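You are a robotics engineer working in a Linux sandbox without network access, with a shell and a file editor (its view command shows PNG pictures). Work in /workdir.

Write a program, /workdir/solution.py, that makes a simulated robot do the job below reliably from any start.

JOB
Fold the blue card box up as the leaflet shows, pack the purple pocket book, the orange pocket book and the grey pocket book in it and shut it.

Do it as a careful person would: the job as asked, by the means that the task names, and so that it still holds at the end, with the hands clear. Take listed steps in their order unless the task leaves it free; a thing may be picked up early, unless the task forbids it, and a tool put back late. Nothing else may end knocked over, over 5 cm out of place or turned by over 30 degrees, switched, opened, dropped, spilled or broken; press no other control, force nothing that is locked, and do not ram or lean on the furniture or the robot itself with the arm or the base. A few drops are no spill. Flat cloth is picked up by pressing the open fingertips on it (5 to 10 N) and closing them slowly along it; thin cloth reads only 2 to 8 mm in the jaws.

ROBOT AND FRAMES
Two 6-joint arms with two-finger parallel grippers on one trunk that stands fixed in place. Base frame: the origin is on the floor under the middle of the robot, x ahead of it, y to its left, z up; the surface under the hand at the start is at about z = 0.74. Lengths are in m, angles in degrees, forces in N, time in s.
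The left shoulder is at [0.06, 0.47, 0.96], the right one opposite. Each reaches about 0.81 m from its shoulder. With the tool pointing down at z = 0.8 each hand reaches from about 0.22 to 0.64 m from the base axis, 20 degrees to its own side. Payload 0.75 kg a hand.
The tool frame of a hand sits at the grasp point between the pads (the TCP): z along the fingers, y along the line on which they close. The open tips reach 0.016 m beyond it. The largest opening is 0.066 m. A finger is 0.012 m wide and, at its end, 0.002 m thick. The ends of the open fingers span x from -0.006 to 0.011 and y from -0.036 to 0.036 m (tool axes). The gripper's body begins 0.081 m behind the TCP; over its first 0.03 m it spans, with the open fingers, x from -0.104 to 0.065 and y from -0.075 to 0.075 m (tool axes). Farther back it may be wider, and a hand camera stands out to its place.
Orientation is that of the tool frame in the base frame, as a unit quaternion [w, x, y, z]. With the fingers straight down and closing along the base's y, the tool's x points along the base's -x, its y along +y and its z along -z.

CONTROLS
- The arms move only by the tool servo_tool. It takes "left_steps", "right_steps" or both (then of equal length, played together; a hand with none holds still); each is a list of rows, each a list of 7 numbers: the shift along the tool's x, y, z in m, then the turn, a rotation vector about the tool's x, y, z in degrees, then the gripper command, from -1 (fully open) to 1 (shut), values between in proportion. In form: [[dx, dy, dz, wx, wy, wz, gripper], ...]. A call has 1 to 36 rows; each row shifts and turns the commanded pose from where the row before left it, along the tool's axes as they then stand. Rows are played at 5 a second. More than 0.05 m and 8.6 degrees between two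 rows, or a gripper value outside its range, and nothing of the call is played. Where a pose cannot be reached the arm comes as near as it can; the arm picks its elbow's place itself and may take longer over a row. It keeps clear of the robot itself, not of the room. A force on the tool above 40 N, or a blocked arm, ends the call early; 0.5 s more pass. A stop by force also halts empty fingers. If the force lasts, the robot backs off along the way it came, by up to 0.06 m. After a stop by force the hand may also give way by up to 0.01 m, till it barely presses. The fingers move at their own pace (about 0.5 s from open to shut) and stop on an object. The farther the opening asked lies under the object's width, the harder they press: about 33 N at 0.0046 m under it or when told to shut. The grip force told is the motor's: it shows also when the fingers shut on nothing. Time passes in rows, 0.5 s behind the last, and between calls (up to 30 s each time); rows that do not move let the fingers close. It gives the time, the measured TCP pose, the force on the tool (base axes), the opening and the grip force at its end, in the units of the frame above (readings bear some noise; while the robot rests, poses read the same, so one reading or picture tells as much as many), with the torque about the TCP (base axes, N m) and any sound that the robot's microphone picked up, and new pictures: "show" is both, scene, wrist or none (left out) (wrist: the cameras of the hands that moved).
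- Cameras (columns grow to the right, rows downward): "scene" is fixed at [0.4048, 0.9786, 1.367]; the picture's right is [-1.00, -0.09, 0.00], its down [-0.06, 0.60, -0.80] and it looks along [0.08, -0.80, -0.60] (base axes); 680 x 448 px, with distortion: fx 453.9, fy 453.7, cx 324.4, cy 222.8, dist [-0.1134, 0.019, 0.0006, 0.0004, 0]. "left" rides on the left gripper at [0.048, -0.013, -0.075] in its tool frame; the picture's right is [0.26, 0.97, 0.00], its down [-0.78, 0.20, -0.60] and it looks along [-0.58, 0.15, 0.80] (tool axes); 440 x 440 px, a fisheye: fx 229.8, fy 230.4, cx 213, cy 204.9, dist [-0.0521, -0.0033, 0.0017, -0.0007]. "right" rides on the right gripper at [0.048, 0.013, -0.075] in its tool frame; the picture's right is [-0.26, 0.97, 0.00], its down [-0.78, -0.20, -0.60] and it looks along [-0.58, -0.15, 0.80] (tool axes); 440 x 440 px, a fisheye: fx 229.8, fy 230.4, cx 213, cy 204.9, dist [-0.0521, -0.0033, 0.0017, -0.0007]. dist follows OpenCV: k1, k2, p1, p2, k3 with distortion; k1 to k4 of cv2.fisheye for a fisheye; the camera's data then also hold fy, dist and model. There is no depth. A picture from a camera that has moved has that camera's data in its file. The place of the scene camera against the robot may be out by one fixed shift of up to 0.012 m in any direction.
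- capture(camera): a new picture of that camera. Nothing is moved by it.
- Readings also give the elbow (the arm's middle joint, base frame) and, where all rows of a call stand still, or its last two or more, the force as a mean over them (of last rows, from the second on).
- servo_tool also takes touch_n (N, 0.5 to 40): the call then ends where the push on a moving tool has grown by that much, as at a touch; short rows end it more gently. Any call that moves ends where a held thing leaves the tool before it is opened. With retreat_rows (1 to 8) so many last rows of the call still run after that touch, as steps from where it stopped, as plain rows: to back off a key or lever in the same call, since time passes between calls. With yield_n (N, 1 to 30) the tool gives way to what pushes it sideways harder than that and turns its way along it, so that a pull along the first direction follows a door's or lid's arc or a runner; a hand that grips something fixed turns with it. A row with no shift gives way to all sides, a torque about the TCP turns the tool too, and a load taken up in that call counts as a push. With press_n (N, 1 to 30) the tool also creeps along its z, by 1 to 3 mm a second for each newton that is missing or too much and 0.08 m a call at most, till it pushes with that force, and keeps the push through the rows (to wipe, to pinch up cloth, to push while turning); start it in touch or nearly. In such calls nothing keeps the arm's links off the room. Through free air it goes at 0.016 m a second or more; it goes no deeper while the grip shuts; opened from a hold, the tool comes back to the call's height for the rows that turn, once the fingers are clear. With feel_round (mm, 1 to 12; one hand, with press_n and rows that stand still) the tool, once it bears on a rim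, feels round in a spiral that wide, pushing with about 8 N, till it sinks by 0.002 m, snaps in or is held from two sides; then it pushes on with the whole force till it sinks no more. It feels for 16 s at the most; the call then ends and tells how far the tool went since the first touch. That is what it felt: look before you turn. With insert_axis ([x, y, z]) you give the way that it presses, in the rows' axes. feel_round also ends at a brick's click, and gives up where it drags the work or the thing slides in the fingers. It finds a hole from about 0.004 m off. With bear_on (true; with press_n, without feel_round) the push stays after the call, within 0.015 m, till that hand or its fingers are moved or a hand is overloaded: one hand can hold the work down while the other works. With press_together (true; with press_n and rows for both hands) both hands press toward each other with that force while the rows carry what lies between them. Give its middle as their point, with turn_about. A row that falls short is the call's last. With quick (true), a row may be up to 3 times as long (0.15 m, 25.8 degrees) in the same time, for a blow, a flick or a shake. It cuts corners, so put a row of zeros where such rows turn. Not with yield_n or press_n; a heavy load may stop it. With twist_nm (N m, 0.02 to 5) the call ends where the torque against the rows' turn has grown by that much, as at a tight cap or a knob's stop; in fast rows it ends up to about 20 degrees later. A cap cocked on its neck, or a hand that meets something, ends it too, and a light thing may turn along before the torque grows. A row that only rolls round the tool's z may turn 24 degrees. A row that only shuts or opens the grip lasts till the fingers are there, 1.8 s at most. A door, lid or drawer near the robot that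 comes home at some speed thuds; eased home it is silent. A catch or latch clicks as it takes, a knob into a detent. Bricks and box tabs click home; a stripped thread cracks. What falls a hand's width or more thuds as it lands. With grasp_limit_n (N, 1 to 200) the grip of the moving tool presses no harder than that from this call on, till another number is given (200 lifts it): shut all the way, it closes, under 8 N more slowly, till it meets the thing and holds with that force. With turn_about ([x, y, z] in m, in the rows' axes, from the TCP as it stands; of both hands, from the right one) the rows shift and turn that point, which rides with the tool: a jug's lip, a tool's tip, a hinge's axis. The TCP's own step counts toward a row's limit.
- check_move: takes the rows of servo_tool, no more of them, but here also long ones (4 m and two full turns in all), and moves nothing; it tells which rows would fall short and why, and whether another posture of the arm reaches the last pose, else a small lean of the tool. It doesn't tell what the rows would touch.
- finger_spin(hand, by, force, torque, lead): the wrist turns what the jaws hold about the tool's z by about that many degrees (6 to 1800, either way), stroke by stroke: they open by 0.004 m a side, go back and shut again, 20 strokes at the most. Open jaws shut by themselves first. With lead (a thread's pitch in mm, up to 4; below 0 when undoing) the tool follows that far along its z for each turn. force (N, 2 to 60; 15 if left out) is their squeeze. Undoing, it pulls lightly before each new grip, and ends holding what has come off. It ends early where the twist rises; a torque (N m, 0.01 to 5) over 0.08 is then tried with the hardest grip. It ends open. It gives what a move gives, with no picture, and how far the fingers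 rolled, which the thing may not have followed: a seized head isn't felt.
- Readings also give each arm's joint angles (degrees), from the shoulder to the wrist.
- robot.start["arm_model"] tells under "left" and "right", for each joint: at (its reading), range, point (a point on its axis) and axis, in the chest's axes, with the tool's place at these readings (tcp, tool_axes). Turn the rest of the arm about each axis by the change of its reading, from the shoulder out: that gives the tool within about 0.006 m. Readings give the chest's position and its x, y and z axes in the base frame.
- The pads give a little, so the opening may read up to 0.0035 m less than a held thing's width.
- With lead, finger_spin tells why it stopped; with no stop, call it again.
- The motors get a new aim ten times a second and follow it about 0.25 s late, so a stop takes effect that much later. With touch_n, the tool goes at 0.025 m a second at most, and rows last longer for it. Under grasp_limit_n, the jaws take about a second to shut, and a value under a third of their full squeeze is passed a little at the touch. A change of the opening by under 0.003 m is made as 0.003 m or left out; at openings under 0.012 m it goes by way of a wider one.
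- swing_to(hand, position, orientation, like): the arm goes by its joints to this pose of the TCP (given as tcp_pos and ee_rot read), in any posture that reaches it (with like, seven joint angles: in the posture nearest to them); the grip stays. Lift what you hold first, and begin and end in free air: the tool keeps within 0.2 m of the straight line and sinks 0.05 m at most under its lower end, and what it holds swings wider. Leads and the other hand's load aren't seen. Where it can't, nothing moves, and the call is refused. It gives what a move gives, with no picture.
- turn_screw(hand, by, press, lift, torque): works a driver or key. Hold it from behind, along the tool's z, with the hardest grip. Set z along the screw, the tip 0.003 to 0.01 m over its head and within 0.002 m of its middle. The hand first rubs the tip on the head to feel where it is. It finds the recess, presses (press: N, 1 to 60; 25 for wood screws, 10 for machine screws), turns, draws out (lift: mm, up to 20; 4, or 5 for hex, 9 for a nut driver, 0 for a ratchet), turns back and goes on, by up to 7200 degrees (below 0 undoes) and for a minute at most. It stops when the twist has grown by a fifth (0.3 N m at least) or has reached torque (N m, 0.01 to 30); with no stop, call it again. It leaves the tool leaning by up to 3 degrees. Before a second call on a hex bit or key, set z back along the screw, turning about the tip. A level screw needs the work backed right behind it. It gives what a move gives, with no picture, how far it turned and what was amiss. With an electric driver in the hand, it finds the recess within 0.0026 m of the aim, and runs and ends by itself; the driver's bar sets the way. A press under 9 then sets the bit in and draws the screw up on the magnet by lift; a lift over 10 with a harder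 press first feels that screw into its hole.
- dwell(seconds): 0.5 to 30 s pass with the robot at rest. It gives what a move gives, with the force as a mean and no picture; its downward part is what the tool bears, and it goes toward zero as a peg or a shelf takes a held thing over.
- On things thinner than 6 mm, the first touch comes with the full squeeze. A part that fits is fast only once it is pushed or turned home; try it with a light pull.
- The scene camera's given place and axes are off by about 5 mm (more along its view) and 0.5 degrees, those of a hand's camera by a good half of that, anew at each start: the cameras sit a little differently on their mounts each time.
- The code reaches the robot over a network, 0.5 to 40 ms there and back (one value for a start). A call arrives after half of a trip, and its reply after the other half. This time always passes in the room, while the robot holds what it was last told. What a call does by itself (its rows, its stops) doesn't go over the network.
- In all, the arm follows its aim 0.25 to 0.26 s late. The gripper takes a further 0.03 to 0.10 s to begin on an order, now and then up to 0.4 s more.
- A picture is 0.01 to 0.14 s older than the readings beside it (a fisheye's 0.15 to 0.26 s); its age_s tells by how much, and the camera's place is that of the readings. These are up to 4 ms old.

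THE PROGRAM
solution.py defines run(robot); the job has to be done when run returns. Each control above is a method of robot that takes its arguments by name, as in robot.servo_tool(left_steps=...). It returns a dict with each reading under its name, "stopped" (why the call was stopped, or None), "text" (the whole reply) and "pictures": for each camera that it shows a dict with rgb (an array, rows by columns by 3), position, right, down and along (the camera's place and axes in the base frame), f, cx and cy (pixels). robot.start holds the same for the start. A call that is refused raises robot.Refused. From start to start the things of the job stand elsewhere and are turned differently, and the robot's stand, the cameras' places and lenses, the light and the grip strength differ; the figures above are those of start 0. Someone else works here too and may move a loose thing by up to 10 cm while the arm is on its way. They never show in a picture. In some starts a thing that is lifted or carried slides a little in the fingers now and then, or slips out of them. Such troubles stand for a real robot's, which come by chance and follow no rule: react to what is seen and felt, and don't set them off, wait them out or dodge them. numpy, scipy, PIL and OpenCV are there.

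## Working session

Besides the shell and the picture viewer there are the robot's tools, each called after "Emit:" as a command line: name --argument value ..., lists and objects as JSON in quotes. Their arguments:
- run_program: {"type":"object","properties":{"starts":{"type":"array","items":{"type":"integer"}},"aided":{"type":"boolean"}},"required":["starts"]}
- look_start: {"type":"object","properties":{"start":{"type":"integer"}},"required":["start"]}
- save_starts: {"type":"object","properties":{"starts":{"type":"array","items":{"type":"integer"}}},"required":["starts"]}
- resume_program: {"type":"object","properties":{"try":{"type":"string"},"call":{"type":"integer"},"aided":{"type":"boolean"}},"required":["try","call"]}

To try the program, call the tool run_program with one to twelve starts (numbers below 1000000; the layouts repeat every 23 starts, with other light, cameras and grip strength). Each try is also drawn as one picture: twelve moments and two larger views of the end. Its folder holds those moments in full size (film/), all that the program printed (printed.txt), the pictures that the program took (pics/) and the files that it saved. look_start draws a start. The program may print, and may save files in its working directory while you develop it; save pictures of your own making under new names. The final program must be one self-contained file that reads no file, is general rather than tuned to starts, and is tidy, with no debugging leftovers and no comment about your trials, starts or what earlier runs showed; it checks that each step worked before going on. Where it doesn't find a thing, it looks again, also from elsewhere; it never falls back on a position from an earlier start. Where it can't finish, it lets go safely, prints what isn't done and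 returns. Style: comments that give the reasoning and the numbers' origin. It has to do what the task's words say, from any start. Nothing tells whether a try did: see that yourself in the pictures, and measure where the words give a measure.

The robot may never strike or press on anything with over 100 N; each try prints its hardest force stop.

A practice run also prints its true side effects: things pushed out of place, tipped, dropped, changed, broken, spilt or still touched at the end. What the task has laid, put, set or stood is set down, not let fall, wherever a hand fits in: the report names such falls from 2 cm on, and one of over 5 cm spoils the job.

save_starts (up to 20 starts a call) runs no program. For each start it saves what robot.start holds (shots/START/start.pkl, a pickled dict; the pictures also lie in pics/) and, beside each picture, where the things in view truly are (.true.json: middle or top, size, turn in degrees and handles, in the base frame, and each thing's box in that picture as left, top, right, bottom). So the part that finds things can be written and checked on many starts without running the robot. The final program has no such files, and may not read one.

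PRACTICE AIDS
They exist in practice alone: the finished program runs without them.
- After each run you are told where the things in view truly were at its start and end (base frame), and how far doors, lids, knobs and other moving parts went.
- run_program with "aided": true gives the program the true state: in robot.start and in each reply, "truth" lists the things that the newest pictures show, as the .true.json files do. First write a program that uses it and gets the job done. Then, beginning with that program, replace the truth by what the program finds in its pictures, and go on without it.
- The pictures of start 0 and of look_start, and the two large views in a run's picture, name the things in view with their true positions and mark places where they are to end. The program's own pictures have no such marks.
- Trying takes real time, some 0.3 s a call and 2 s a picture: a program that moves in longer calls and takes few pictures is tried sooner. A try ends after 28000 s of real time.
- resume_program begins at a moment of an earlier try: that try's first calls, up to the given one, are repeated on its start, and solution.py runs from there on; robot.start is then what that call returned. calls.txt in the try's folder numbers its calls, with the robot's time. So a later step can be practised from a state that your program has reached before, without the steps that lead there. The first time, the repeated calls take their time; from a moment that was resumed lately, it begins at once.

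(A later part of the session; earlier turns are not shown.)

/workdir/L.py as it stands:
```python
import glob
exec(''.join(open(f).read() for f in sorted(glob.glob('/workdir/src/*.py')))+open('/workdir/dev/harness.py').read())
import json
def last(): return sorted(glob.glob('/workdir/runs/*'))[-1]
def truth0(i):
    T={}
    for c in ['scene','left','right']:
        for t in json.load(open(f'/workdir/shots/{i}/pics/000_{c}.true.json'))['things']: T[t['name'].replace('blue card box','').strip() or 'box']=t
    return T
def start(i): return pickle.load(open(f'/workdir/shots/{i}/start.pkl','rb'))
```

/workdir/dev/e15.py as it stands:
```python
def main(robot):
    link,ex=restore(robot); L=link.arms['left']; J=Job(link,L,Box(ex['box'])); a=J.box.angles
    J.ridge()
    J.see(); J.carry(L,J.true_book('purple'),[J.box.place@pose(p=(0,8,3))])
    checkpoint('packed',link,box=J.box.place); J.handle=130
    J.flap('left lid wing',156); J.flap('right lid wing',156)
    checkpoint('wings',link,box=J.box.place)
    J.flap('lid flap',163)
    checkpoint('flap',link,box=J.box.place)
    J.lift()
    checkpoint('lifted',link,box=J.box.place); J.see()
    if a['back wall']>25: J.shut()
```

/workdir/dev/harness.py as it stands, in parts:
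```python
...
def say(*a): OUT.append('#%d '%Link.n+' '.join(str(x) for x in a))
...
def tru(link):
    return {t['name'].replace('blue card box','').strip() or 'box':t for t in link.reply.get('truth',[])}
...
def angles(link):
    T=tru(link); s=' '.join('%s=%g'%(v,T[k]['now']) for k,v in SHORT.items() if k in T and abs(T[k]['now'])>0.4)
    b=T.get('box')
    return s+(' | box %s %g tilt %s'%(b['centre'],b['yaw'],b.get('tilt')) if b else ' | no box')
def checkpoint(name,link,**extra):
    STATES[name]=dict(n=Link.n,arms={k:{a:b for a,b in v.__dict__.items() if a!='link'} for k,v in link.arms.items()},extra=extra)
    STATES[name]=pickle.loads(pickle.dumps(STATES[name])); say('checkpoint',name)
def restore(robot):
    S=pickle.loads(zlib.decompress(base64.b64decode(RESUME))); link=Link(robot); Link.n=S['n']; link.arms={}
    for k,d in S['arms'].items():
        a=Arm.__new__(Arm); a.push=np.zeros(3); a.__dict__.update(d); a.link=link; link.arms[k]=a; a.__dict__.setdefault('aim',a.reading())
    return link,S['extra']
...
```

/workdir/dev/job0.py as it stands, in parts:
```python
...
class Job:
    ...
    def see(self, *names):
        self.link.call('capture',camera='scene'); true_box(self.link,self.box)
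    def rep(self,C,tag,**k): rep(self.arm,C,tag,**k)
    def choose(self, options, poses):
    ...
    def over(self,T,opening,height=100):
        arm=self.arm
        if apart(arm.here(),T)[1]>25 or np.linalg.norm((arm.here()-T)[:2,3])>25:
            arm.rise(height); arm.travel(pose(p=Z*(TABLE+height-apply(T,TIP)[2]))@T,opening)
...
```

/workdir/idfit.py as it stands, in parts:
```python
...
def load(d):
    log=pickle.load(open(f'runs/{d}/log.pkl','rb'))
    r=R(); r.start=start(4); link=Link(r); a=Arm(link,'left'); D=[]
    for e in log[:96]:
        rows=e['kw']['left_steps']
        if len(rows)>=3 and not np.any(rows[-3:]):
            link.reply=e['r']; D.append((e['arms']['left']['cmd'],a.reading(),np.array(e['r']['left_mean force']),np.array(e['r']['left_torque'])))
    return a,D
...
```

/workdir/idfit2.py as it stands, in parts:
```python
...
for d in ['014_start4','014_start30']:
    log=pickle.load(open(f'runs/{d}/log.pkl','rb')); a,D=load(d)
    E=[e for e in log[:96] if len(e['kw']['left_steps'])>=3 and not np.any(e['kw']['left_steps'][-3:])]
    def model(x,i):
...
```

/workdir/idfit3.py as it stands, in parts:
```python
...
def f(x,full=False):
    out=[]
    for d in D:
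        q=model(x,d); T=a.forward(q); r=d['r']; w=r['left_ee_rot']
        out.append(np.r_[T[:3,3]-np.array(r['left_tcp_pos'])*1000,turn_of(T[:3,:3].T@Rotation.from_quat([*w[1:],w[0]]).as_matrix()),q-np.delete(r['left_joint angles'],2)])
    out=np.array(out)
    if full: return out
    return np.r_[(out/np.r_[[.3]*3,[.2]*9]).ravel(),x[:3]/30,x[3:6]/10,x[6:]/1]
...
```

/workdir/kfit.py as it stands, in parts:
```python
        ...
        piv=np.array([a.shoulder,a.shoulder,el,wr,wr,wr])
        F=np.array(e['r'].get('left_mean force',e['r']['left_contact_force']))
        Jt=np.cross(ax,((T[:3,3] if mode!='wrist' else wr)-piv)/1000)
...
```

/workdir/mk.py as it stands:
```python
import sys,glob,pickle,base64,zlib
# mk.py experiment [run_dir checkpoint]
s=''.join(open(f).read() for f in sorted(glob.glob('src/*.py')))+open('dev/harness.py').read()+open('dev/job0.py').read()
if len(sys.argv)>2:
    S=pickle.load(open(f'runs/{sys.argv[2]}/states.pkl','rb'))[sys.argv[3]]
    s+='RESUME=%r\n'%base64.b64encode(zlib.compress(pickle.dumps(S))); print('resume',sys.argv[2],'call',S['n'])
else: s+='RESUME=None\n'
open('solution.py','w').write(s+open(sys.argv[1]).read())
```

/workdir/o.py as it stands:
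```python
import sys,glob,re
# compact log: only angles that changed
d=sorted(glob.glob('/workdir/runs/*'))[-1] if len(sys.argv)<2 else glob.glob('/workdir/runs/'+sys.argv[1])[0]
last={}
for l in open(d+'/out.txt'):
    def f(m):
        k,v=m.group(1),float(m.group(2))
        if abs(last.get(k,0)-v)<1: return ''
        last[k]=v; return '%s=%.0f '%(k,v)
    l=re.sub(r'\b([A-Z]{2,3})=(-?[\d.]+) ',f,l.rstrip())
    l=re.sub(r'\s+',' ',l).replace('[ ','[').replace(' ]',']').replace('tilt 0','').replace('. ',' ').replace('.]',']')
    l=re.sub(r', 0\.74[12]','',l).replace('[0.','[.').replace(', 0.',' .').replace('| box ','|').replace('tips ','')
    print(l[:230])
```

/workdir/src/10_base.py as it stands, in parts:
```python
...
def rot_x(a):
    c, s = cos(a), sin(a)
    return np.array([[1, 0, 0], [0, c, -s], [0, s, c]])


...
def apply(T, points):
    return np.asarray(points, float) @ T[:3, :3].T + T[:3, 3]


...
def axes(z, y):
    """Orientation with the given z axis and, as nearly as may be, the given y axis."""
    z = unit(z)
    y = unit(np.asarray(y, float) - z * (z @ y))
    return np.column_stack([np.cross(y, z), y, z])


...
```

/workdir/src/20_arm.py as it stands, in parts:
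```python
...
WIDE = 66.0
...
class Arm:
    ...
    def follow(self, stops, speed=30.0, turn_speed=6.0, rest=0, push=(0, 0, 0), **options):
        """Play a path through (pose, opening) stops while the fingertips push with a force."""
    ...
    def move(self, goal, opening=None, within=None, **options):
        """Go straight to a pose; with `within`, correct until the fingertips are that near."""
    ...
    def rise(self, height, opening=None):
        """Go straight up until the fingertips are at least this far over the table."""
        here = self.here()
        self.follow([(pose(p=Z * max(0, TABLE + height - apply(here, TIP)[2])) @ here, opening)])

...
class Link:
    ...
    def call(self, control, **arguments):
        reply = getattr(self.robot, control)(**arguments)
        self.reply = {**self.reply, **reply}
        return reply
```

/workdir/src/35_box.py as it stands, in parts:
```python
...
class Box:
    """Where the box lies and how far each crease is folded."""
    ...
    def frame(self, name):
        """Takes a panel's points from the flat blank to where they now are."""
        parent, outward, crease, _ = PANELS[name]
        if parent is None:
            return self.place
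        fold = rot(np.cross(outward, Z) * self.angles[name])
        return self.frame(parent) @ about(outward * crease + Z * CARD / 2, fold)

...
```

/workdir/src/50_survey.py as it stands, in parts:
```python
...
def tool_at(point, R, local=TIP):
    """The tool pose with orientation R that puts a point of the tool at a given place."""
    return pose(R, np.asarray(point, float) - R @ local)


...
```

```bash
cd /workdir && cat src/40_blank.py src/50_survey.py && cat dev/e16.py
```

```text
# --------------------------------------------------------------------------------- the flat blank

# The box frame has its origin on the table under the middle of the base, x along the base's long
# side and y towards the lid. The outline (right half) was measured in hand camera pictures.
CARD = 3.0
HALF_OUTLINE = [(0, -165.3), (42, -165.3), (43, -168.2), (75, -168.2), (76, -165.3), (101, -165.3),
                (104.2, -119), (106.2, -112), (106.2, -64), (109.8, -64), (109.8, -120.7),
                (143.5, -120.7), (153, -100), (153, -61), (154.8, -61), (154.8, 61), (152.8, 61),
                (152.8, 95.3), (143.2, 116), (110, 116), (110, 64), (106.2, 64), (106.2, 112),
                (102.2, 112), (102.2, 117.5), (115, 122.4), (126.7, 134.7), (137.2, 151.8),
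                (142, 164.5), (142, 207.8), (102.2, 222.8), (102.2, 230), (96.3, 230), (86.3, 269.1),
                (0, 269.1)]
OUTLINE = np.array(HALF_OUTLINE + [(-x, y) for x, y in HALF_OUTLINE[-2:0:-1]], float)
SLOTS = [np.array([(x, -60), (x, -55.3), (x + 36, -55.3), (x + 36, -60)]) for x in (41, -77)]


def edge_samples(polygon, spacing=3.0):
    """Points along the longer edges of an anticlockwise polygon, with their outward normals."""
    points, normals = [], []
    for a, b in zip(polygon, np.roll(polygon, -1, 0)):
        length = np.linalg.norm(b - a)
        if length >= 12:
            t = (b - a) / length
            for s in np.arange(3, length - 2.9, spacing):
                points.append([*(a + t * s), CARD])
                normals.append([t[1], -t[0], 0])
    return np.array(points), np.array(normals)


BLANK_EDGE, BLANK_NORMAL = (np.vstack(part) for part in zip(*map(edge_samples, [OUTLINE] + SLOTS)))


def match_blank(camera, centre, reach, yaws):
    """The place of the flat blank that best explains a picture's blue and wood, and its score."""
    step, half = 5.0, 300.0
    low, high = centre - reach - half, centre + reach + half
    blue = blueness(camera.plan_view(on_table(0, 0, 0), low, high + 1, step))
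    evidence = (blue > 0.12).astype(np.float32) - (blue < -0.15)
    size = int(2 * half / step) + 1
    best = (-np.inf, None)
    for yaw in yaws:
        mask = np.zeros((size, size), np.uint8)
        corners = (OUTLINE @ rot_z(yaw)[:2, :2].T + half) / step
        cv2.fillPoly(mask, [np.round(corners * 16).astype(np.int32)], 1, shift=4)
        template = 2.0 * mask - cv2.dilate(mask, np.ones((9, 9)))
        score = cv2.matchTemplate(evidence, template.astype(np.float32), cv2.TM_CCORR)
        row, column = np.unravel_index(np.argmax(score), score.shape)
        if score[row, column] / mask.sum() > best[0]:
            best = (score[row, column] / mask.sum(), on_table(*(low + half + step * vec(column, row)), yaw))
    return best


def nudged(T, x):
    """A pose shifted by x[:3] and turned about its own origin by x[3:], both in outer axes."""
    return pose(rot(x[3:6]) @ T[:3, :3], T[:3, 3] + x[:3])


def fit_blank(camera, start, radii=(20, 12, 6, 4, 3, 3)):
    """Fit the camera's pose in the box frame to the flat blank's outline.

    Returns the pose, its information matrix and the number of edge points that agree with it."""
    contrast = camera.rgb[..., 2] - camera.rgb[..., 0]
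    brightness = camera.rgb.sum(-1) + 20
    T, index = start, np.arange(len(BLANK_EDGE))
    for radius in radii:
        pixels = camera.project(BLANK_EDGE, T)
        tangent = camera.project(BLANK_EDGE + np.cross(Z, BLANK_NORMAL), T) - pixels
        normal = tangent[:, ::-1] * [1, -1] / (np.linalg.norm(tangent, axis=1)[:, None] + 1e-9)
        normal *= np.sign(((camera.project(BLANK_EDGE + BLANK_NORMAL, T) - pixels) * normal).sum(1))[:, None]
        # Along each normal, the steepest step from blue card to bright wood.
        s = np.arange(-radius - 2, radius + 2.01, 0.5)
        line = pixels[:, None] + normal[:, None] * s[None, :, None]
        c, b = camera.sample(contrast, line), camera.sample(brightness, line) + 1e-3
        fall = c[:, 2:-6] - c[:, 6:-2]
        fits = (c[:, :-8] > 0.1 * b[:, :-8]) & (c[:, 8:] < -0.12 * b[:, 8:]) & (b[:, 8:] > 100)
        k = np.argmax(fall * fits * (1 - 0.3 * np.abs(s[4:-4]) / radius), 1)
        found = fits[index, k] & (k > 0) & (k < fall.shape[1] - 1) & (fall[index, k] > 20)
        k = np.clip(k, 1, fall.shape[1] - 2)
        before, peak, after = fall[index, k - 1], fall[index, k], fall[index, k + 1]
        offset = s[4:-4][k] + 0.5 * np.clip(0.5 * (before - after) / np.minimum(before - 2 * peak + after, -1e-6), -1, 1)
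        J = np.column_stack([((camera.project(BLANK_EDGE, nudged(T, d)) - pixels) * normal).sum(1) / 0.01
                             for d in 0.01 * np.eye(6)])
        damping = np.diag([0.003] * 3 + [0.02] * 3) * radius
        x = np.zeros(6)
        for n in range(8):
            weight = found / (1 + ((offset - J @ x) / max(0.4, 0.6 * radius / (2 + n))) ** 2)
            x = np.linalg.solve(J.T @ (J * weight[:, None]) + damping, J.T @ (weight * offset))
        T = nudged(T, x)
    return T, J.T @ (J * weight[:, None]), int((found & (np.abs(offset - J @ x) < 0.7)).sum())


def tip_corners(opening):
    return np.array([TIP_CORNER * (1, side, 1) + (0, side * opening / 2, 0) for side in (-1, 1)])


def find_tips(camera, mount):
    """The topmost pixels of the two fingertips, where they stand against the blue card."""
    blurred = cv2.GaussianBlur(camera.rgb, (0, 0), 0.8)
    found = []
    for corner in tip_corners(camera.opening):
        x0, y0 = (camera.project(corner, mount) - (25, 35)).astype(int)
        patch = cv2.resize(blurred[y0:y0 + 70, x0:x0 + 50], None, fx=4, fy=4, interpolation=cv2.INTER_CUBIC)
        if blueness(patch[:20]).min() < 0.05:
            continue
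        contrast = patch[..., 2] - patch[..., 0]
        finger = contrast < (np.percentile(contrast[:40], 50) + np.percentile(contrast, 2)) / 2
        count, labels = cv2.connectedComponents(finger.astype(np.uint8))
        touching = labels[-1][labels[-1] > 0]
        if len(touching):
            rows, columns = np.nonzero(labels == np.bincount(touching).argmax())
            top = vec(columns[rows <= rows.min() + 1].mean(), rows.min())
            if 8 < top[0] < 192 and top[1] > 20:
                found.append((corner, (top + 0.5) / 4 - 0.5 + (x0, y0)))
    return found


def calibrate(arm, views, tips, box):
    """Joint offsets, camera mount and the blank's place that best explain all views of it."""
    whiten = [np.linalg.cholesky(np.linalg.inv(np.linalg.inv(info) + np.diag([0.04] * 3 + [0.0025] * 3))).T
              for _, _, info in views]

    def unpack(x):
        mount = pose(arm.given_mount[:3, :3] @ rot(x[9:12]), arm.given_mount[:3, 3] + x[6:9])
        return x[:6], mount, on_table(*(box[:2, 3] + x[12:14]), yaw_of(box) + x[14])

    def residuals(x):
        offsets, mount, place = unpack(x)
        # The errors to be expected, from the robot's description.
        out = [x / vec(1, 1, 1, 4, 4, 4, 4, 4, 4, 0.4, 0.4, 0.4, 30, 30, 5)]
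        for (camera, seen, _), W in zip(views, whiten):
            T = inverse(place) @ arm.forward(camera.joints + offsets) @ mount
            out.append(W @ np.r_[T[:3, 3] - seen[:3, 3], turn_of(T[:3, :3] @ seen[:3, :3].T)])
        out += [(views[0][0].project(corner, mount) - pixel) / 0.6 for corner, pixel in tips]
        return np.concatenate(out)

    x = gauss_newton(residuals, np.zeros(15))
    arm.offsets, arm.mount, place = unpack(x)
    return place, np.sqrt(np.mean(residuals(x) ** 2))


# ------------------------------------------------------------------- finding the blank, calibrating

DOWN = axes(-Z, Y)


def tool_at(point, R, local=TIP):
    """The tool pose with orientation R that puts a point of the tool at a given place."""
    return pose(R, np.asarray(point, float) - R @ local)


def reachable(arm, T, margin=4.0):
    q = arm.joints(T)
    return q is not None and (q > JOINT_MIN + margin).all() and (q < JOINT_MAX - margin).all() and q[4] > 12


def view_blank(arm, box):
    """One picture of the flat blank, with the camera's pose in the box frame as fitted to it."""
    camera = arm.look()
    _, rough = match_blank(camera, box[:2, 3], vec(60, 60), yaw_of(box) + np.arange(-12, 13, 2))
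    seen, info, agreeing = fit_blank(camera, inverse(rough) @ camera.pose)
    return (camera, seen, info) if agreeing > 120 else None


def survey(arm, box):
    """Look at the blank from several postures and calibrate the arm on it."""
    middle = apply(box, (0, 25, 0))
    heading = rot_z(atan2(*(middle - arm.shoulder)[1::-1]))
    views, tips = [], []
    # Lean of the tool (about the radial and the tangential axis), its spin, its distance.
    for lean, spin, distance in (((0, 0), 0, 200), ((0, -30), 0, 190), ((35, 0), -60, 160), ((0, 15), -85, 130),
                                 ((-35, 0), 0, 160), ((-20, -15), 85, 150), ((0, 15), 60, 130), ((0, 0), 0, 100)):
        R = heading @ rot((*lean, 0)) @ rot_z(spin) @ DOWN
        T = tool_at(middle, R, vec(-10, 0, distance))
        if reachable(arm, T):
            arm.move(T, 50, speed=45, turn_speed=8)
            view = view_blank(arm, box)
            if view:
                views.append(view)
                tips += find_tips(view[0], arm.mount)
    box, misfit = calibrate(arm, views, tips, box)
    say(len(views), len(tips), misfit, arm.offsets, arm.mount[:3, 3], box[:3, 3], yaw_of(box))
    return box


def main(robot):
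    link,ex=restore(robot); arm=link.arms['left']; J=Job(link,arm,Box(ex['box'])); box=J.box; a=box.angles
    J.drag(on_table(432,210,-79),10)
    for p0,press,lim,side in ((-1.5,22,12,4),(-0.5,22,12,4),(-2.4,10,6,2),(-1.5,10,6,2),(-2.4,10,3,1),(-1.5,10,3,1),(-2.4,6,2,0),(-2.4,10,4,0)):
        J.see(); C=box.crease('wall top'); d=7.8; Lf=53.2
        def P(phi,o,up=0,drift=0,f=None):
            f=f or flip
            return C@tool_at((-d-1.8-drift,0,1.3+up),rot_y(-phi)@axes(-Z,f*X),TIP+(0,-f*(o/2+1.8),0))
        flip=J.choose((1,-1),lambda f:[P(0,WIDE,100,0,f)]+[P(x,WIDE,0,0,f) for x in np.linspace(0,45,5)])
        J.over(P(p0,WIDE),WIDE); F=-Z*press
        arm.move(P(p0,WIDE,4),WIDE,speed=15,within=1.0); arm.follow([(P(p0,WIDE),None)],speed=1.5); arm.follow([(P(p0,WIDE),None)],push=F)
        F=F-C[:3,0]*side; out=[]
        def note():
            r=link.reply; T=tru(link); o=r['left_opening']*1000; t=apply(inverse(C)@arm.pose(),[TIP+(0,-flip*o/2,0),TIP+(0,flip*o/2,0)])
            out.append('o%.1f f%.0f z%.1f/%.1f w%.0f i%.0f'%(o,r['left_grasp_force'],t[0,2],t[1,2],T['wall top']['now'],T['inner wall']['now']))
        arm.follow([(P(p0,d+Lf),50)],rest=3,push=F,grasp_limit_n=lim); note()
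        link.call('dwell',seconds=1); note()
        for phi in (0,4,9)+((14,20,26,32) if lim==4 else ()):
            arm.follow([(P(phi,d+Lf,0,0.1*phi),None)],push=F,turn_speed=1.5); note()
        say(p0,press,lim,' | '.join(out))
        arm.follow([(P(0,WIDE),WIDE)],push=-6*Z,rest=2); arm.follow([(P(0,WIDE,25),WIDE)])
```

```bash
cd /workdir && cat >> dev/job0.py <<'EOF'
    @again
    def ridge(self):
        arm,box=self.arm,self.box; self.see()
        def P(up,f=None):
            f=f or flip
            return tool_at(apply(box.frame('wall top'),(0,-118.9,1.5))+Z*(up+1.5), box.place[:3,:3]@axes(-Z,f*X))
        flip=self.choose((1,-1),lambda f:[P(50,f),P(0,f)])
        self.over(P(0),WIDE,110); arm.move(P(6),WIDE,within=1.0); arm.follow([(P(0),None)],speed=2)
        for F in (8,16,25):
            arm.follow([(P(-1),None)],push=-Z*F,rest=2); self.rep(box.place,'ridge %d'%F)
        self.link.call('dwell',seconds=2)
        arm.follow([(P(5),None),(P(60),None)]); say(angles(self.link))
EOF
python3 mk.py dev/e15.py 047_start4 rolled
```

```text
resume 047_start4 call 336
```

Emit:
resume_program --try "047_start4" --call 336 --aided true

```text
start 4: the program ran to its end; ended at 1308 s after 576 calls; force stops 0; side effects: pocket book purple on the floor; picture: runs/049_start4/film.png
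truly, at the start (base frame, m): blue card box middle [0.367, 0.157, 0.741], turned -74.0 degrees; purple pocket book middle [0.413, -0.101, 0.748], turned 72.0 degrees; blue card box inside top [0.369, 0.157, 0.743], turned -74.0 degrees; orange pocket book middle [0.335, -0.221, 0.748], turned 152.0 degrees; grey pocket book middle [0.337, -0.456, 0.748], turned 105.0 degrees; blue card box right front ear middle [0.318, 0.006, 0.741], turned to -0.0 degrees (shut 90.0, open 0.0); blue card box right side middle [0.404, 0.031, 0.741], turned to 0.0 degrees (shut 90.0, open 0.0); blue card box front wall middle [0.283, 0.132, 0.741], turned to -0.0 degrees (shut 90.0, open 0.0); blue card box wall top middle [0.256, 0.124, 0.741], turned to -0.0 degrees (shut 90.0, open 0.0); blue card box inner wall middle [0.231, 0.117, 0.741], turned to -0.0 degrees (shut 90.0, open 0.0); blue card box right back ear middle [0.488, 0.056, 0.741], turned to 0.0 degrees (shut 90.0, open 0.0); blue card box back wall middle [0.452, 0.182, 0.741], turned to -0.0 degrees (shut 90.0, open 0.0); blue card box left front ear middle [0.244, 0.257, 0.741], turned to -0.0 degrees (shut 90.0, open 0.0); blue card box left side middle [0.33, 0.282, 0.741], turned to 0.0 degrees (shut 90.0, open 0.0); letter i block middle [0.245, -0.217, 0.752], turned -88.0 degrees; blue card box right lid wing middle [0.568, 0.091, 0.741], turned to 0.0 degrees (shut 90.0, open 0.0)
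truly, at the end (base frame, m): blue card box middle [0.247, 0.795, 0.05], turned 67.0 degrees; purple pocket book middle [0.219, 0.735, 0.008], turned 65.0 degrees; blue card box inside top [0.249, 0.794, 0.048], turned 67.0 degrees; orange pocket book middle [0.335, -0.221, 0.748], turned 152.0 degrees; grey pocket book middle [0.337, -0.456, 0.748], turned 105.0 degrees; letter i block middle [0.245, -0.217, 0.752], turned -88.0 degrees; letter r block middle [0.466, -0.393, 0.752], turned -95.0 degrees; star block middle [0.536, -0.401, 0.752], turned -94.0 degrees; letter x block middle [0.613, -0.339, 0.752], turned -94.0 degrees; letter i block middle [0.605, -0.409, 0.752], turned -95.0 degrees
truly, parts that move: blue card box right front ear turns from 90 (shut) to 0 (open) degrees: -0 at the start, -0 to -0 on the way, -0 at the end; blue card box right side turns from 90 (shut) to 0 (open) degrees: 0 at the start, 0 to 91.6 on the way, 91.5 at the end; blue card box front wall turns from 90 (shut) to 0 (open) degrees: -0 at the start, -0 to 89.7 on the way, 89.6 at the end; blue card box wall top turns from 90 (shut) to 0 (open) degrees: -0 at the start, -0 to 70.7 on the way, 70.3 at the end; blue card box inner wall turns from 90 (shut) to 0 (open) degrees: -0 at the start, -0 to 107.8 on the way, 106.2 at the end; blue card box right back ear turns from 90 (shut) to 0 (open) degrees: 0 at the start, 0 to 81.5 on the way, 81.5 at the end; blue card box back wall turns from 90 (shut) to 0 (open) degrees: -0 at the start, -3.3 to -0 on the way, -3.3 at the end; blue card box left front ear turns from 90 (shut) to 0 (open) degrees: -0 at the start, -0 to -0 on the way, -0 at the end
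EXC
```

```bash
cd /workdir && python3 o.py
```

```text
#342 ridge 8 [32.1 -57.7 53.1] [-33.6 -57.6 52.8] open 65.7 0.1 F [1 1 12] LS=90 RS=92 LBE=80 RBE=82 FW=90 WT=70 IW=108 RW=1 |[.47 .208] -76 
#343 ridge 16 [32.2 -57.7 53.1] [-33.6 -57.5 52.8] open 65.8 0.0 F [2 2 17] |[.47 .208] -76 
#344 ridge 25 [31.9 -58 52.7] [-33.6 -57.6 52.5] open 65.5 0.1 F [3 2 27] |[.47 .208] -76 
#346 |[.469 .208] -77 
#348 carry 11.529526908297996 0 0
#357 book gap 53.199999999999996
#363 checkpoint packed
#370 dragged [-0.2 162.9 2.4] [-0.7 96.9 2.5] open 66.0 0.0 F [6 6 6] IW=106 |[.386 .226] -68 
#371 drag [363.67 253.3] -76.62163640479335 |[.386 .226] -68 
#380 SOUND heard: thud, thud
#381 top 45 d=21.0 o0=38.7/61.0 O=50.2 [4 8.1 20.3] [-22.9 9.3 -5.9] open 37.6 0.1 F [10 10 8] |[.247 .795 .05] 67 tilt 178
#384 |[.247 .795 .05] 67 tilt 178
#391 dragged [1.4 85.1 -12.5] [2.1 151 -15] open 66.0 0.1 F [-2 -1 -2] |[.247 .795 .05] 67 tilt 178
#392 drag [382 675] 0.0 |[.247 .795 .05] 67 tilt 178
#399 dragged [1.4 85.7 -12.4] [2.3 151.6 -14.5] open 66.0 0.0 F [-2 -1 -2] |[.247 .795 .05] 67 tilt 178
#400 drag [382 675] 0.0 |[.247 .795 .05] 67 tilt 178
#407 dragged [2.3 86.8 -9.8] [3.2 152.7 -12.1] open 66.0 0.1 F [-2 -1 -2] |[.247 .795 .05] 67 tilt 178
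#408 drag [382 675] 0.0 |[.247 .795 .05] 67 tilt 178
#415 dragged [1.7 86.7 -9.7] [2.5 152.7 -11.7] open 66.0 0.2 F [-1 -1 -2] |[.247 .795 .05] 67 tilt 178
#416 drag [382 675] 0.0 |[.247 .795 .05] 67 tilt 178
#424 dragged [1.3 85.2 -10.4] [2.1 151.2 -12.3] open 66.0 0.0 F [-0 1 -4] |[.247 .795 .05] 67 tilt 178
#425 drag [382 675] 0.0 |[.247 .795 .05] 67 tilt 178
#432 dragged [1.8 86.6 -9.3] [2.5 152.6 -11.2] open 66.0 0.0 F [0 -0 -5] |[.247 .795 .05] 67 tilt 178
#433 drag [382 675] 0.0 |[.247 .795 .05] 67 tilt 178
#440 dragged [1.3 85.8 -9.6] [2.5 151.7 -11.5] open 66.0 0.1 F [0 -0 -4] |[.247 .795 .05] 67 tilt 178
#441 drag [382 675] 0.0 |[.247 .795 .05] 67 tilt 178
#448 dragged [.9 85 -9.9] [1.5 151 -11.9] open 66.0 0.1 F [0 1 -4] |[.247 .795 .05] 67 tilt 178
#449 drag [382 675] 0.0 |[.247 .795 .05] 67 tilt 178
#457 dragged [1.9 85.7 -9.7] [2.5 151.6 -11.5] open 66.0 0.0 F [-1 -0 -4] |[.247 .795 .05] 67 tilt 178
#458 drag [382 675] 0.0 |[.247 .795 .05] 67 tilt 178
#465 dragged [2 86 -8.4] [2.9 151.9 -10.2] open 66.0 0.0 F [-1 -1 -3] |[.247 .795 .05] 67 tilt 178
#466 drag [382 675] 0.0 |[.247 .795 .05] 67 tilt 178
#473 dragged [1.8 85.5 -10.5] [3 151.5 -12.3] open 66.0 0.0 F [1 0 -4] |[.247 .795 .05] 67 tilt 178
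#474 drag [382 675] 0.0 |[.247 .795 .05] 67 tilt 178
#481 dragged [1.6 85 -10.6] [2.7 151 -12.4] open 66.0 0.0 F [-0 -1 -4] |[.247 .795 .05] 67 tilt 178
#482 drag [382 675] 0.0 |[.247 .795 .05] 67 tilt 178
#490 dragged [3.3 86.2 -8.6] [4 152.2 -10.3] open 66.0 0.2 F [-2 -1 -2] |[.247 .795 .05] 67 tilt 178
#491 drag [382 675] 0.0 |[.247 .795 .05] 67 tilt 178
#498 dragged [3.1 85.8 -9.6] [3.5 151.7 -11.4] open 66.0 0.1 F [-1 -1 -3] |[.247 .795 .05] 67 tilt 178
#499 drag [382 675] 0.0 |[.247 .795 .05] 67 tilt 178
#506 dragged [3.3 85.6 -8.7] [3.9 151.6 -10.6] open 66.0 0.0 F [-1 -1 -3] |[.247 .795 .05] 67 tilt 178
#507 drag [382 675] 0.0 |[.247 .795 .05] 67 tilt 178
#514 dragged [3.7 85.8 -8.8] [4.5 151.8 -10.5] open 66.0 0.0 F [-0 -0 -3] |[.247 .795 .05] 67 tilt 178
#515 drag [382 675] 0.0 |[.247 .795 .05] 67 tilt 178
#523 dragged [3 86.2 -8.3] [3.7 152.1 -10.2] open 66.0 0.0 F [-2 -2 -3] |[.247 .795 .05] 67 tilt 178
#524 drag [382 675] 0.0 |[.247 .795 .05] 67 tilt 178
#531 dragged [2.1 85.7 -9.7] [2.5 151.7 -11.6] open 66.0 0.0 F [-1 -0 -3] |[.247 .795 .05] 67 tilt 178
#532 drag [382 675] 0.0 |[.247 .795 .05] 67 tilt 178
#539 dragged [3.3 86 -8.5] [3.9 152 -10.2] open 66.0 0.0 F [-1 -2 -4] |[.247 .795 .05] 67 tilt 178
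#540 drag [382 675] 0.0 |[.247 .795 .05] 67 tilt 178
#547 dragged [2.9 84.5 -10] [3.8 150.5 -11.7] open 66.0 0.1 F [-1 -1 -2] |[.247 .795 .05] 67 tilt 178
#548 drag [382 675] 0.0 |[.247 .795 .05] 67 tilt 178
#556 dragged [3.5 85.3 -9] [3.9 151.2 -10.5] open 66.0 0.0 F [-1 -1 -2] |[.247 .795 .05] 67 tilt 178
#557 drag [382 675] 0.0 |[.247 .795 .05] 67 tilt 178
#564 dragged [2.5 86.1 -8.8] [2.9 152.1 -10.4] open 66.0 0.0 F [-2 -1 -3] |[.247 .795 .05] 67 tilt 178
#565 drag [382 675] 0.0 |[.247 .795 .05] 67 tilt 178
#572 dragged [4.8 87.4 -6.8] [5.1 153.4 -8.2] open 66.0 0.1 F [-2 -0 -1] |[.247 .795 .05] 67 tilt 178
#573 drag [382 675] 0.0 |[.247 .795 .05] 67 tilt 178
#580 dragged [2.1 85.7 -8.4] [2.5 151.6 -10.1] open 66.0 0.1 F [-1 -1 -1] |[.247 .795 .05] 67 tilt 178
#581 drag [382 675] 0.0 |[.247 .795 .05] 67 tilt 178
#596 top 45 d=21.0 o0=39.1/61.0 O=49.9 [-5.5 -12.7 1.4] [-34 -13.6 -25.3] open 39.1 0.1 F [1 3 0] |[.247 .795 .05] 67 tilt 178
#599 |[.247 .795 .05] 67 tilt 178
#609 top 45 d=21.0 o0=39.3/61.0 O=49.9 [-7 -12 -2.4] [-35.8 -12.9 -29.2] open 39.3 0.0 F [1 4 -1] |[.247 .795 .05] 67 tilt 178
#612 |[.247 .795 .05] 67 tilt 178
#623 top 45 d=21.0 o0=38.9/61.0 O=49.9 [-7.2 -11.7 -4.4] [-35.6 -13 -30.9] open 38.9 0.0 F [1 4 -2] |[.247 .795 .05] 67 tilt 178
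#626 |[.247 .795 .05] 67 tilt 178
#637 top 45 d=21.0 o0=39.0/61.0 O=49.9 [-7.8 -13.9 -4] [-36.4 -15.2 -30.4] open 39.0 0.0 F [1 0 -1] |[.247 .795 .05] 67 tilt 178
#640 |[.247 .795 .05] 67 tilt 178
#651 top 45 d=21.0 o0=38.5/61.0 O=49.9 [-8.3 -12 -2.9] [-36.5 -13.4 -29.1] open 38.5 0.1 F [1 4 -1] |[.247 .795 .05] 67 tilt 178
#654 |[.247 .795 .05] 67 tilt 178
#665 top 45 d=21.0 o0=39.8/61.0 O=49.9 [-8.4 -12.3 -5] [-35.3 -13.6 -30] open 36.7 0.2 F [1 3 -1] |[.247 .795 .05] 67 tilt 178
#668 |[.247 .795 .05] 67 tilt 178
#675 top 45 d=21.0 o0=39.0/61.0 O=49.9 [-7.1 -10.8 -1.3] [-35.6 -12 -28] open 39.0 0.1 F [0 1 1] |[.247 .795 .05] 67 tilt 178
#678 |[.247 .795 .05] 67 tilt 178
#679 checkpoint wings
#686 dragged [1.9 84.1 -12.2] [2.7 150 -15.1] open 66.0 0.1 F [3 7 -3] |[.247 .795 .05] 67 tilt 178
#687 drag [277 750] 0.0 |[.247 .795 .05] 67 tilt 178
#694 dragged [2.6 82.2 -12.2] [3.4 148.1 -15.4] open 66.0 0.0 F [4 7 -4] |[.247 .795 .05] 67 tilt 178
#695 drag [277 750] 0.0 |[.247 .795 .05] 67 tilt 178
#702 dragged [2.1 82.5 -12.9] [3.2 148.4 -16] open 66.0 0.1 F [4 7 -4] |[.247 .795 .05] 67 tilt 178
#703 drag [277 750] 0.0 |[.247 .795 .05] 67 tilt 178
#710 dragged [1.3 83.4 -12.6] [2.7 149.3 -15.7] open 66.0 0.0 F [3 6 -3] |[.247 .795 .05] 67 tilt 178
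#711 drag [277 750] 0.0 |[.247 .795 .05] 67 tilt 178
#719 dragged [2.5 82.7 -12.6] [3.6 148.6 -15.5] open 66.0 0.0 F [3 6 -4] |[.247 .795 .05] 67 tilt 178
#720 drag [277 750] 0.0 |[.247 .795 .05] 67 tilt 178
#727 dragged [2 83 -11.3] [3.2 149 -14.3] open 66.0 0.2 F [5 7 -4] |[.247 .795 .05] 67 tilt 178
#728 drag [277 750] 0.0 |[.247 .795 .05] 67 tilt 178
#735 dragged [2.2 83.1 -11.9] [3.1 149 -15.1] open 66.0 0.1 F [4 7 -4] |[.247 .795 .05] 67 tilt 178
#736 drag [277 750] 0.0 |[.247 .795 .05] 67 tilt 178
#743 dragged [1.5 83.9 -11.7] [2.4 149.9 -14.6] open 66.0 0.0 F [4 7 -4] |[.247 .795 .05] 67 tilt 178
#744 drag [277 750] 0.0 |[.247 .795 .05] 67 tilt 178
#752 dragged [1.6 83.7 -12.3] [2.8 149.6 -15.4] open 66.0 0.1 F [3 6 -4] |[.247 .795 .05] 67 tilt 178
#753 drag [277 750] 0.0 |[.247 .795 .05] 67 tilt 178
#760 dragged [1.7 83.5 -12.5] [2.8 149.5 -15.3] open 66.0 0.1 F [4 7 -4] |[.247 .795 .05] 67 tilt 178
#761 drag [277 750] 0.0 |[.247 .795 .05] 67 tilt 178
#768 dragged [1.4 82.7 -12.8] [2.4 148.6 -15.8] open 66.0 0.0 F [3 7 -3] |[.247 .795 .05] 67 tilt 178
#769 drag [277 750] 0.0 |[.247 .795 .05] 67 tilt 178
#776 dragged [1.7 83.1 -12.8] [2.5 149 -16] open 66.0 0.1 F [3 7 -4] |[.247 .795 .05] 67 tilt 178
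#777 drag [277 750] 0.0 |[.247 .795 .05] 67 tilt 178
#785 dragged [1.9 82.4 -13] [2.5 148.3 -15.9] open 66.0 0.0 F [4 6 -4] |[.247 .795 .05] 67 tilt 178
#786 drag [277 750] 0.0 |[.247 .795 .05] 67 tilt 178
#793 dragged [1.4 83.4 -12.8] [2.6 149.3 -15.8] open 66.0 0.0 F [4 6 -4] |[.247 .795 .05] 67 tilt 178
#794 drag [277 750] 0.0 |[.247 .795 .05] 67 tilt 178
#801 dragged [.6 83.4 -13.1] [1.8 149.3 -15.9] open 66.0 0.1 F [4 7 -4] |[.247 .795 .05] 67 tilt 178
#802 drag [277 750] 0.0 |[.247 .795 .05] 67 tilt 178
#809 dragged [.4 82.7 -13.7] [1.5 148.6 -16.7] open 66.0 0.1 F [3 7 -4] |[.247 .795 .05] 67 tilt 178
#810 drag [277 750] 0.0 |[.247 .795 .05] 67 tilt 178
#818 dragged [1.2 82.4 -13.6] [2.1 148.3 -16.7] open 66.0 0.0 F [4 6 -4] |[.247 .795 .05] 67 tilt 178
#819 drag [277 750] 0.0 |[.247 .795 .05] 67 tilt 178
#826 dragged [1.2 81.9 -13.9] [2.2 147.9 -17] open 66.0 0.0 F [4 7 -4] |[.247 .795 .05] 67 tilt 178
#827 drag [277 750] 0.0 |[.247 .795 .05] 67 tilt 178
#834 dragged [1.1 81.6 -13.3] [2.2 147.6 -16.4] open 66.0 0.1 F [4 6 -4] |[.247 .795 .05] 67 tilt 178
#835 drag [277 750] 0.0 |[.247 .795 .05] 67 tilt 178
#842 dragged [1 81.8 -13.6] [2.4 147.7 -16.4] open 66.0 0.0 F [4 7 -5] |[.247 .795 .05] 67 tilt 178
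#843 drag [277 750] 0.0 |[.247 .795 .05] 67 tilt 178
#851 dragged [1.2 82 -13.1] [2.1 147.9 -16.2] open 66.0 0.1 F [3 6 -4] |[.247 .795 .05] 67 tilt 178
#852 drag [277 750] 0.0 |[.247 .795 .05] 67 tilt 178
#859 dragged [1 82.6 -12.6] [2.2 148.6 -15.8] open 66.0 0.1 F [3 6 -4] |[.247 .795 .05] 67 tilt 178
#860 drag [277 750] 0.0 |[.247 .795 .05] 67 tilt 178
#867 dragged [1.1 82.6 -12.7] [2 148.5 -15.6] open 66.0 0.0 F [4 6 -4] |[.247 .795 .05] 67 tilt 178
#868 drag [277 750] 0.0 |[.247 .795 .05] 67 tilt 178
#875 dragged [2 81.9 -12.4] [2.8 147.9 -15.5] open 66.0 0.0 F [3 7 -4] |[.247 .795 .05] 67 tilt 178
#876 drag [277 750] 0.0 |[.247 .795 .05] 67 tilt 178
#884 dragged [1.4 84.3 -12.2] [2.5 150.2 -15.4] open 66.0 0.0 F [4 7 -5] |[.247 .795 .05] 67 tilt 178
#885 drag [277 750] 0.0 |[.247 .795 .05] 67 tilt 178
#892 dragged [1.1 84.2 -11.4] [2.3 150.1 -14.5] open 66.0 0.0 F [4 7 -4] |[.247 .795 .05] 67 tilt 178
#893 drag [277 750] 0.0 |[.247 .795 .05] 67 tilt 178
#900 dragged [.7 83.9 -12.4] [1.7 149.8 -15.3] open 66.0 0.0 F [4 6 -4] |[.247 .795 .05] 67 tilt 178
#901 drag [277 750] 0.0 |[.247 .795 .05] 67 tilt 178
#908 dragged [.2 83.5 -13.4] [1.4 149.4 -16.4] open 66.0 0.0 F [4 7 -5] |[.247 .795 .05] 67 tilt 178
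#909 drag [277 750] 0.0 |[.247 .795 .05] 67 tilt 178
#911 checkpoint flap
#912 Traceback (most recent call last):
 File "solution.py", line 680, in run
 try: main(robot)
 ~~~~^^^^^^^
 File "solution.py", line 900, in main
 J.lift()
 ~~~~~~^^
 File "solution.py", line 725, in g
 try: return f(self,*a,**k)
 ~^^^^^^^^^^^^^
 File "solution.py", line 855, in lift
 flip=self.choose((1,-1),lambda f:[G(0,f0,60,f)]+[G(l,fl,0,f) for l,fl in path[::2]])
 File "solution.py", line 748, in choose
 raise Failed('out of reach')
<run_path>.Failed: out of reach
```

```bash
cd /workdir && cat >> o.py <<'EOF'
    n=globals().get('n',0)+1
    if n>70: print('...'); break
EOF
python3 - <<'EOF'
from L import *
log=pickle.load(open(last()+'/log.pkl','rb'))
for e in log:
    if 363<e['n']<=381:
        r=e['r']; T={t['name'].replace('blue card box','').strip() or 'box':t for t in r.get('truth',[])}
        b=T.get('box',{})
        print(e['n'],e['control'],len(e['kw'].get('left_steps',[])),r.get('left_tcp_pos'),r.get('left_contact_force'),r.get('left_opening'),b.get('centre'),b.get('yaw'),b.get('tilt'),r['stopped'],len(T))
EOF
```

```text
364 capture 0 None None None [0.469, 0.208, 0.741] -77.0 0 None 16
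365 capture 0 None None None [0.469, 0.208, 0.741] -77.0 0 None 16
366 servo_tool 1 [0.4787, 0.209, 0.8602] [-0.3, -1.1, -3.5] 0.0592 [0.469, 0.208, 0.741] -77.0 0 None 16
367 servo_tool 15 [0.5922, 0.2395, 0.8555] [-9.9, 5.2, -0.6] 0.066 [0.469, 0.208, 0.741] -77.0 0 None 16
368 servo_tool 5 [0.5929, 0.2394, 0.7636] [0.2, 0.8, 3.0] 0.066 [0.469, 0.208, 0.741] -77.0 0 None 16
369 servo_tool 3 [0.5945, 0.2394, 0.7591] [-7.8, 3.7, 2.7] 0.066 [0.469, 0.208, 0.742] -77.0 0 None 16
370 servo_tool 16 [0.4891, 0.2847, 0.7589] [7.6, -4.2, 6.0] 0.066 [0.386, 0.226, 0.741] -68.0 0 None 16
371 servo_tool 4 [0.4902, 0.2842, 0.8321] [1.0, 0.1, -3.7] 0.066 [0.386, 0.226, 0.741] -68.0 0 None 16
372 capture 0 None None None [0.386, 0.226, 0.741] -68.0 0 None 16
373 servo_tool 1 [0.4895, 0.284, 0.8594] [0.7, -0.1, -2.8] 0.066 [0.386, 0.226, 0.741] -68.0 0 None 16
374 servo_tool 34 [0.5147, 0.3995, 0.8598] [7.6, -1.5, -1.7] 0.066 [0.386, 0.226, 0.741] -68.0 0 None 16
375 servo_tool 2 [0.5135, 0.4002, 0.8241] [1.5, 0.2, 2.5] 0.066 [0.386, 0.226, 0.741] -68.0 0 None 16
376 servo_tool 6 [0.5136, 0.4004, 0.7619] [0.6, -0.4, 3.5] 0.066 [0.386, 0.226, 0.741] -68.0 0 None 16
377 servo_tool 1 [0.5132, 0.4004, 0.7628] [3.7, 0.1, -4.6] 0.066 [0.386, 0.226, 0.741] -68.0 0 None 16
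378 servo_tool 3 [0.5122, 0.4003, 0.7582] [-1.0, 0.1, 4.4] 0.0658 [0.386, 0.226, 0.742] -68.0 0 None 16
379 servo_tool 1 [0.5025, 0.4052, 0.7427] [2.5, 0.9, 2.3] 0.0658 [0.37, 0.273, 0.815] -66.0 38 None 16
380 servo_tool 7 [0.5015, 0.3922, 0.7425] [-3.7, 1.3, 2.2] 0.0387 [0.247, 0.795, 0.05] 67.0 178 None 9
381 servo_tool 31 [0.5169, 0.3662, 0.7605] [-12.8, 5.4, 7.9] 0.0376 [0.247, 0.795, 0.05] 67.0 178 None 9
```

```bash
cd /workdir && python3 o.py '047*' | tail -22; python3 - <<'EOF'
from L import *
log=pickle.load(open(glob.glob('runs/047*')[0]+'/log.pkl','rb'))
for e in log[-9:]:
    T={t['name'].replace('blue card box','').strip() or 'box':t for t in e['r'].get('truth',[])}
    print(e['n'],[T[k]['now'] for k in ('front wall','wall top','inner wall') if k in T], e['r'].get('left_opening'))
print(log[-1]['r']['text'][:900])
for k in ('box','inner wall','inside'): print(T.get(k))
EOF
```

```text
#295 carry 3.3530958163518676 -35 0
#304 book gap 53.199999999999996
#314 [2 114 3]
#314 checkpoint weight
#321 touch [.4 -116.1 60.7] [.3 -74.4 71.8] open 43.2 0.0 F [2 0 2] LS=83 RS=84 LFE=82 RFE=84 LBE=80 RBE=82 FW=49 WT=64 IW=15 |[.462 .209] -77 
#322 push [-0.4 -103.4 53.5] [-0.4 -61.8 64.6] open 43.0 0.0 F [-3 -2 3] FW=54 WT=76 IW=16 |[.462 .209] -77 
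#323 push [-0.6 -87.4 48.2] [-0.6 -45.8 59.3] open 43.0 0.1 F [-4 -4 2] LFE=91 RFE=88 FW=66 WT=80 |[.463 .209] -77 
#324 push [-0.6 -80.3 46.6] [-0.5 -38.8 57.7] open 43.0 0.1 F [-5 -3 4] LFE=97 RFE=94 FW=71 IW=17 |[.464 .209] -77 
#325 push [-0.3 -74.4 45.8] [-0.3 -32.9 56.9] open 43.0 0.0 F [-4 -4 3] LFE=99 RFE=96 FW=73 |[.468 .21] -77 
#326 push [-0.1 -69.8 46.6] [-0 -27.5 54.3] open 43.0 0.0 F [-4 -4 5] LS=85 RS=86 LFE=105 RFE=102 FW=78 |[.468 .21] -77 
#327 push [-0.2 -68.8 43] [-0.1 -25.9 46.4] open 43.0 0.1 F [-5 -3 4] LS=91 RS=91 LFE=100 RFE=99 FW=79 WT=89 IW=20 |[.468 .21] -77 
#328 push [.6 -66 43.4] [.5 -26 43.7] open 40.0 3.9 F [-7 -6 12] LS=90 LFE=89 FW=81 WT=85 IW=29 |[.468 .209] -77 
#329 push [2.7 -63.3 43] [2.4 -26.3 43.4] open 37.0 16.1 F [-8 -5 26] WT=82 IW=33 |[.47 .208] -76 
#330 push [5 -60.4 40.9] [4.6 -27.4 41.7] open 33.0 26.2 F [-7 -5 29] FW=83 WT=70 IW=51 |[.471 .208] -76 
#331 push [5.2 -54.5 36.8] [4.9 -32.9 37.4] open 21.7 20.5 F [-3 -0 23] LFE=91 FW=91 WT=37 IW=101 |[.471 .208] -76 
#332 shut [4 -56.3 28.3] [3.9 -46 28.5] open 10.3 32.6 F [3 5 5] LFE=90 RFE=90 FW=89 WT=71 IW=104 |[.47 .208] -76 
#334 open [3.8 -64.5 28] [3.6 -40.2 28.4] open 24.3 0.1 F [-1 -0 0] IW=108 |[.47 .208] -76 
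#336 |[.47 .208] -76 
#336 checkpoint rolled
328 [80.7, 84.6, 28.7] 0.04
329 [81.4, 81.5, 33.1] 0.037
330 [83.1, 69.6, 50.7] 0.033
331 [90.6, 36.8, 101.0] 0.0217
332 [89.4, 70.8, 103.5] 0.0103
333 [90.0, 70.6, 109.5] 0.0083
334 [89.7, 70.2, 107.8] 0.0243
335 [89.7, 70.2, 107.8] 0.066
336 [89.7, 70.2, 107.8] 0.066
clock: 571.5
left_tcp_pos: [0.4014, 0.1925, 0.8564]
left_ee_rot: [-0.001, 0.618, 0.786, -0.004]
left_contact_force: [0.5, -0.3, -3.7]
left_torque: [-0.04, -0.13, -0.03]
left_opening: 0.066
left_grasp_force: 0.0
left_joint angles: [38.9, 25.0, 0.0, 95.1, 0.5, 60.0, -37.7]
left_elbow: [0.2009, 0.3559, 1.2071]
right_tcp_pos: [0.3642, -0.2032, 1.039]
right_ee_rot: [-0.007, -0.004, 1.0, -0.005]
right_contact_force: [-0.5, -1.3, -0.9]
right_torque: [0.05, -0.08, -0.01]
right_opening: 0.066
right_grasp_force: 0.0
right_joint angles: [41.2, 9.5, 0.0, 81.9, 0.1, 89.6, 40.8]
right_elbow: [0.1409, -0.3989, 1.246]
left joints allow a turn about the tool's z of: [130.0, -210.0]
chest position: [-0.0001, -0.0001, 0.96]
chest axes: [[1.0, 0.0, 0.0], [0.0, 1.0, 0.0], [0.0, 0.0, 1.0]]
stops so far: 1, the hardest at 40 N
{'name': 'blue card box', 'centre': [0.47, 0.208, 0.742], 'size': [0.213, 0.128, 0.003], 'yaw': -76.0, 'tilt': 0, 'foot_top_z': [0.74, 0.743]}
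{'name': 'blue card box inner wall', 'centre': [0.415, 0.194, 0.768], 'handles': [[0.415, 0.194, 0.753]], 'moves': 'turns', 'axis': [-0.23, 0.97, 0.0], 'pivot': [0.414, 0.194, 0.792], 'now': 107.8, 'shut_open': [90.0, 0.0]}
{'name': 'blue card box inside', 'top': [0.472, 0.208, 0.743], 'size': [0.186, 0.091], 'yaw': -76.0}
```

```bash
cd /workdir && cat > dev/e17.py <<'EOF'
def main(robot):
    link,ex=restore(robot); arm=link.arms['left']; J=Job(link,arm,Box(ex['box'])); box=J.box; a=box.angles
    J.see()
    def P(z,y=-60.7,l=0,f=None):
        f=f or flip
        return box.place@tool_at((0,y,z),rot_x(l)@axes(-Z,f*Y))
    flip=J.choose((1,-1),lambda f:[P(100,f=f),P(10,f=f)])
    J.over(P(60),30,110); arm.move(P(62),30,within=1.0); arm.follow([(P(25),None)],speed=8)
    arm.follow([(P(25),0)],rest=6,grasp_limit_n=10); J.rep(box.place,'pinch')
    for z in (23,21,19,17,14):
        arm.follow([(P(z),0)],speed=1); J.rep(box.place,'down'); say(a and [tru(link)[k]['now'] for k in ('front wall','wall top','inner wall')])
    arm.follow([(P(16),24)],rest=2); J.rep(box.place,'open'); arm.rise(100)
    J.ridge()
    checkpoint('clicked',link,box=box.place)
EOF
python3 mk.py dev/e17.py 047_start4 rolled
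```

```text
resume 047_start4 call 336
```

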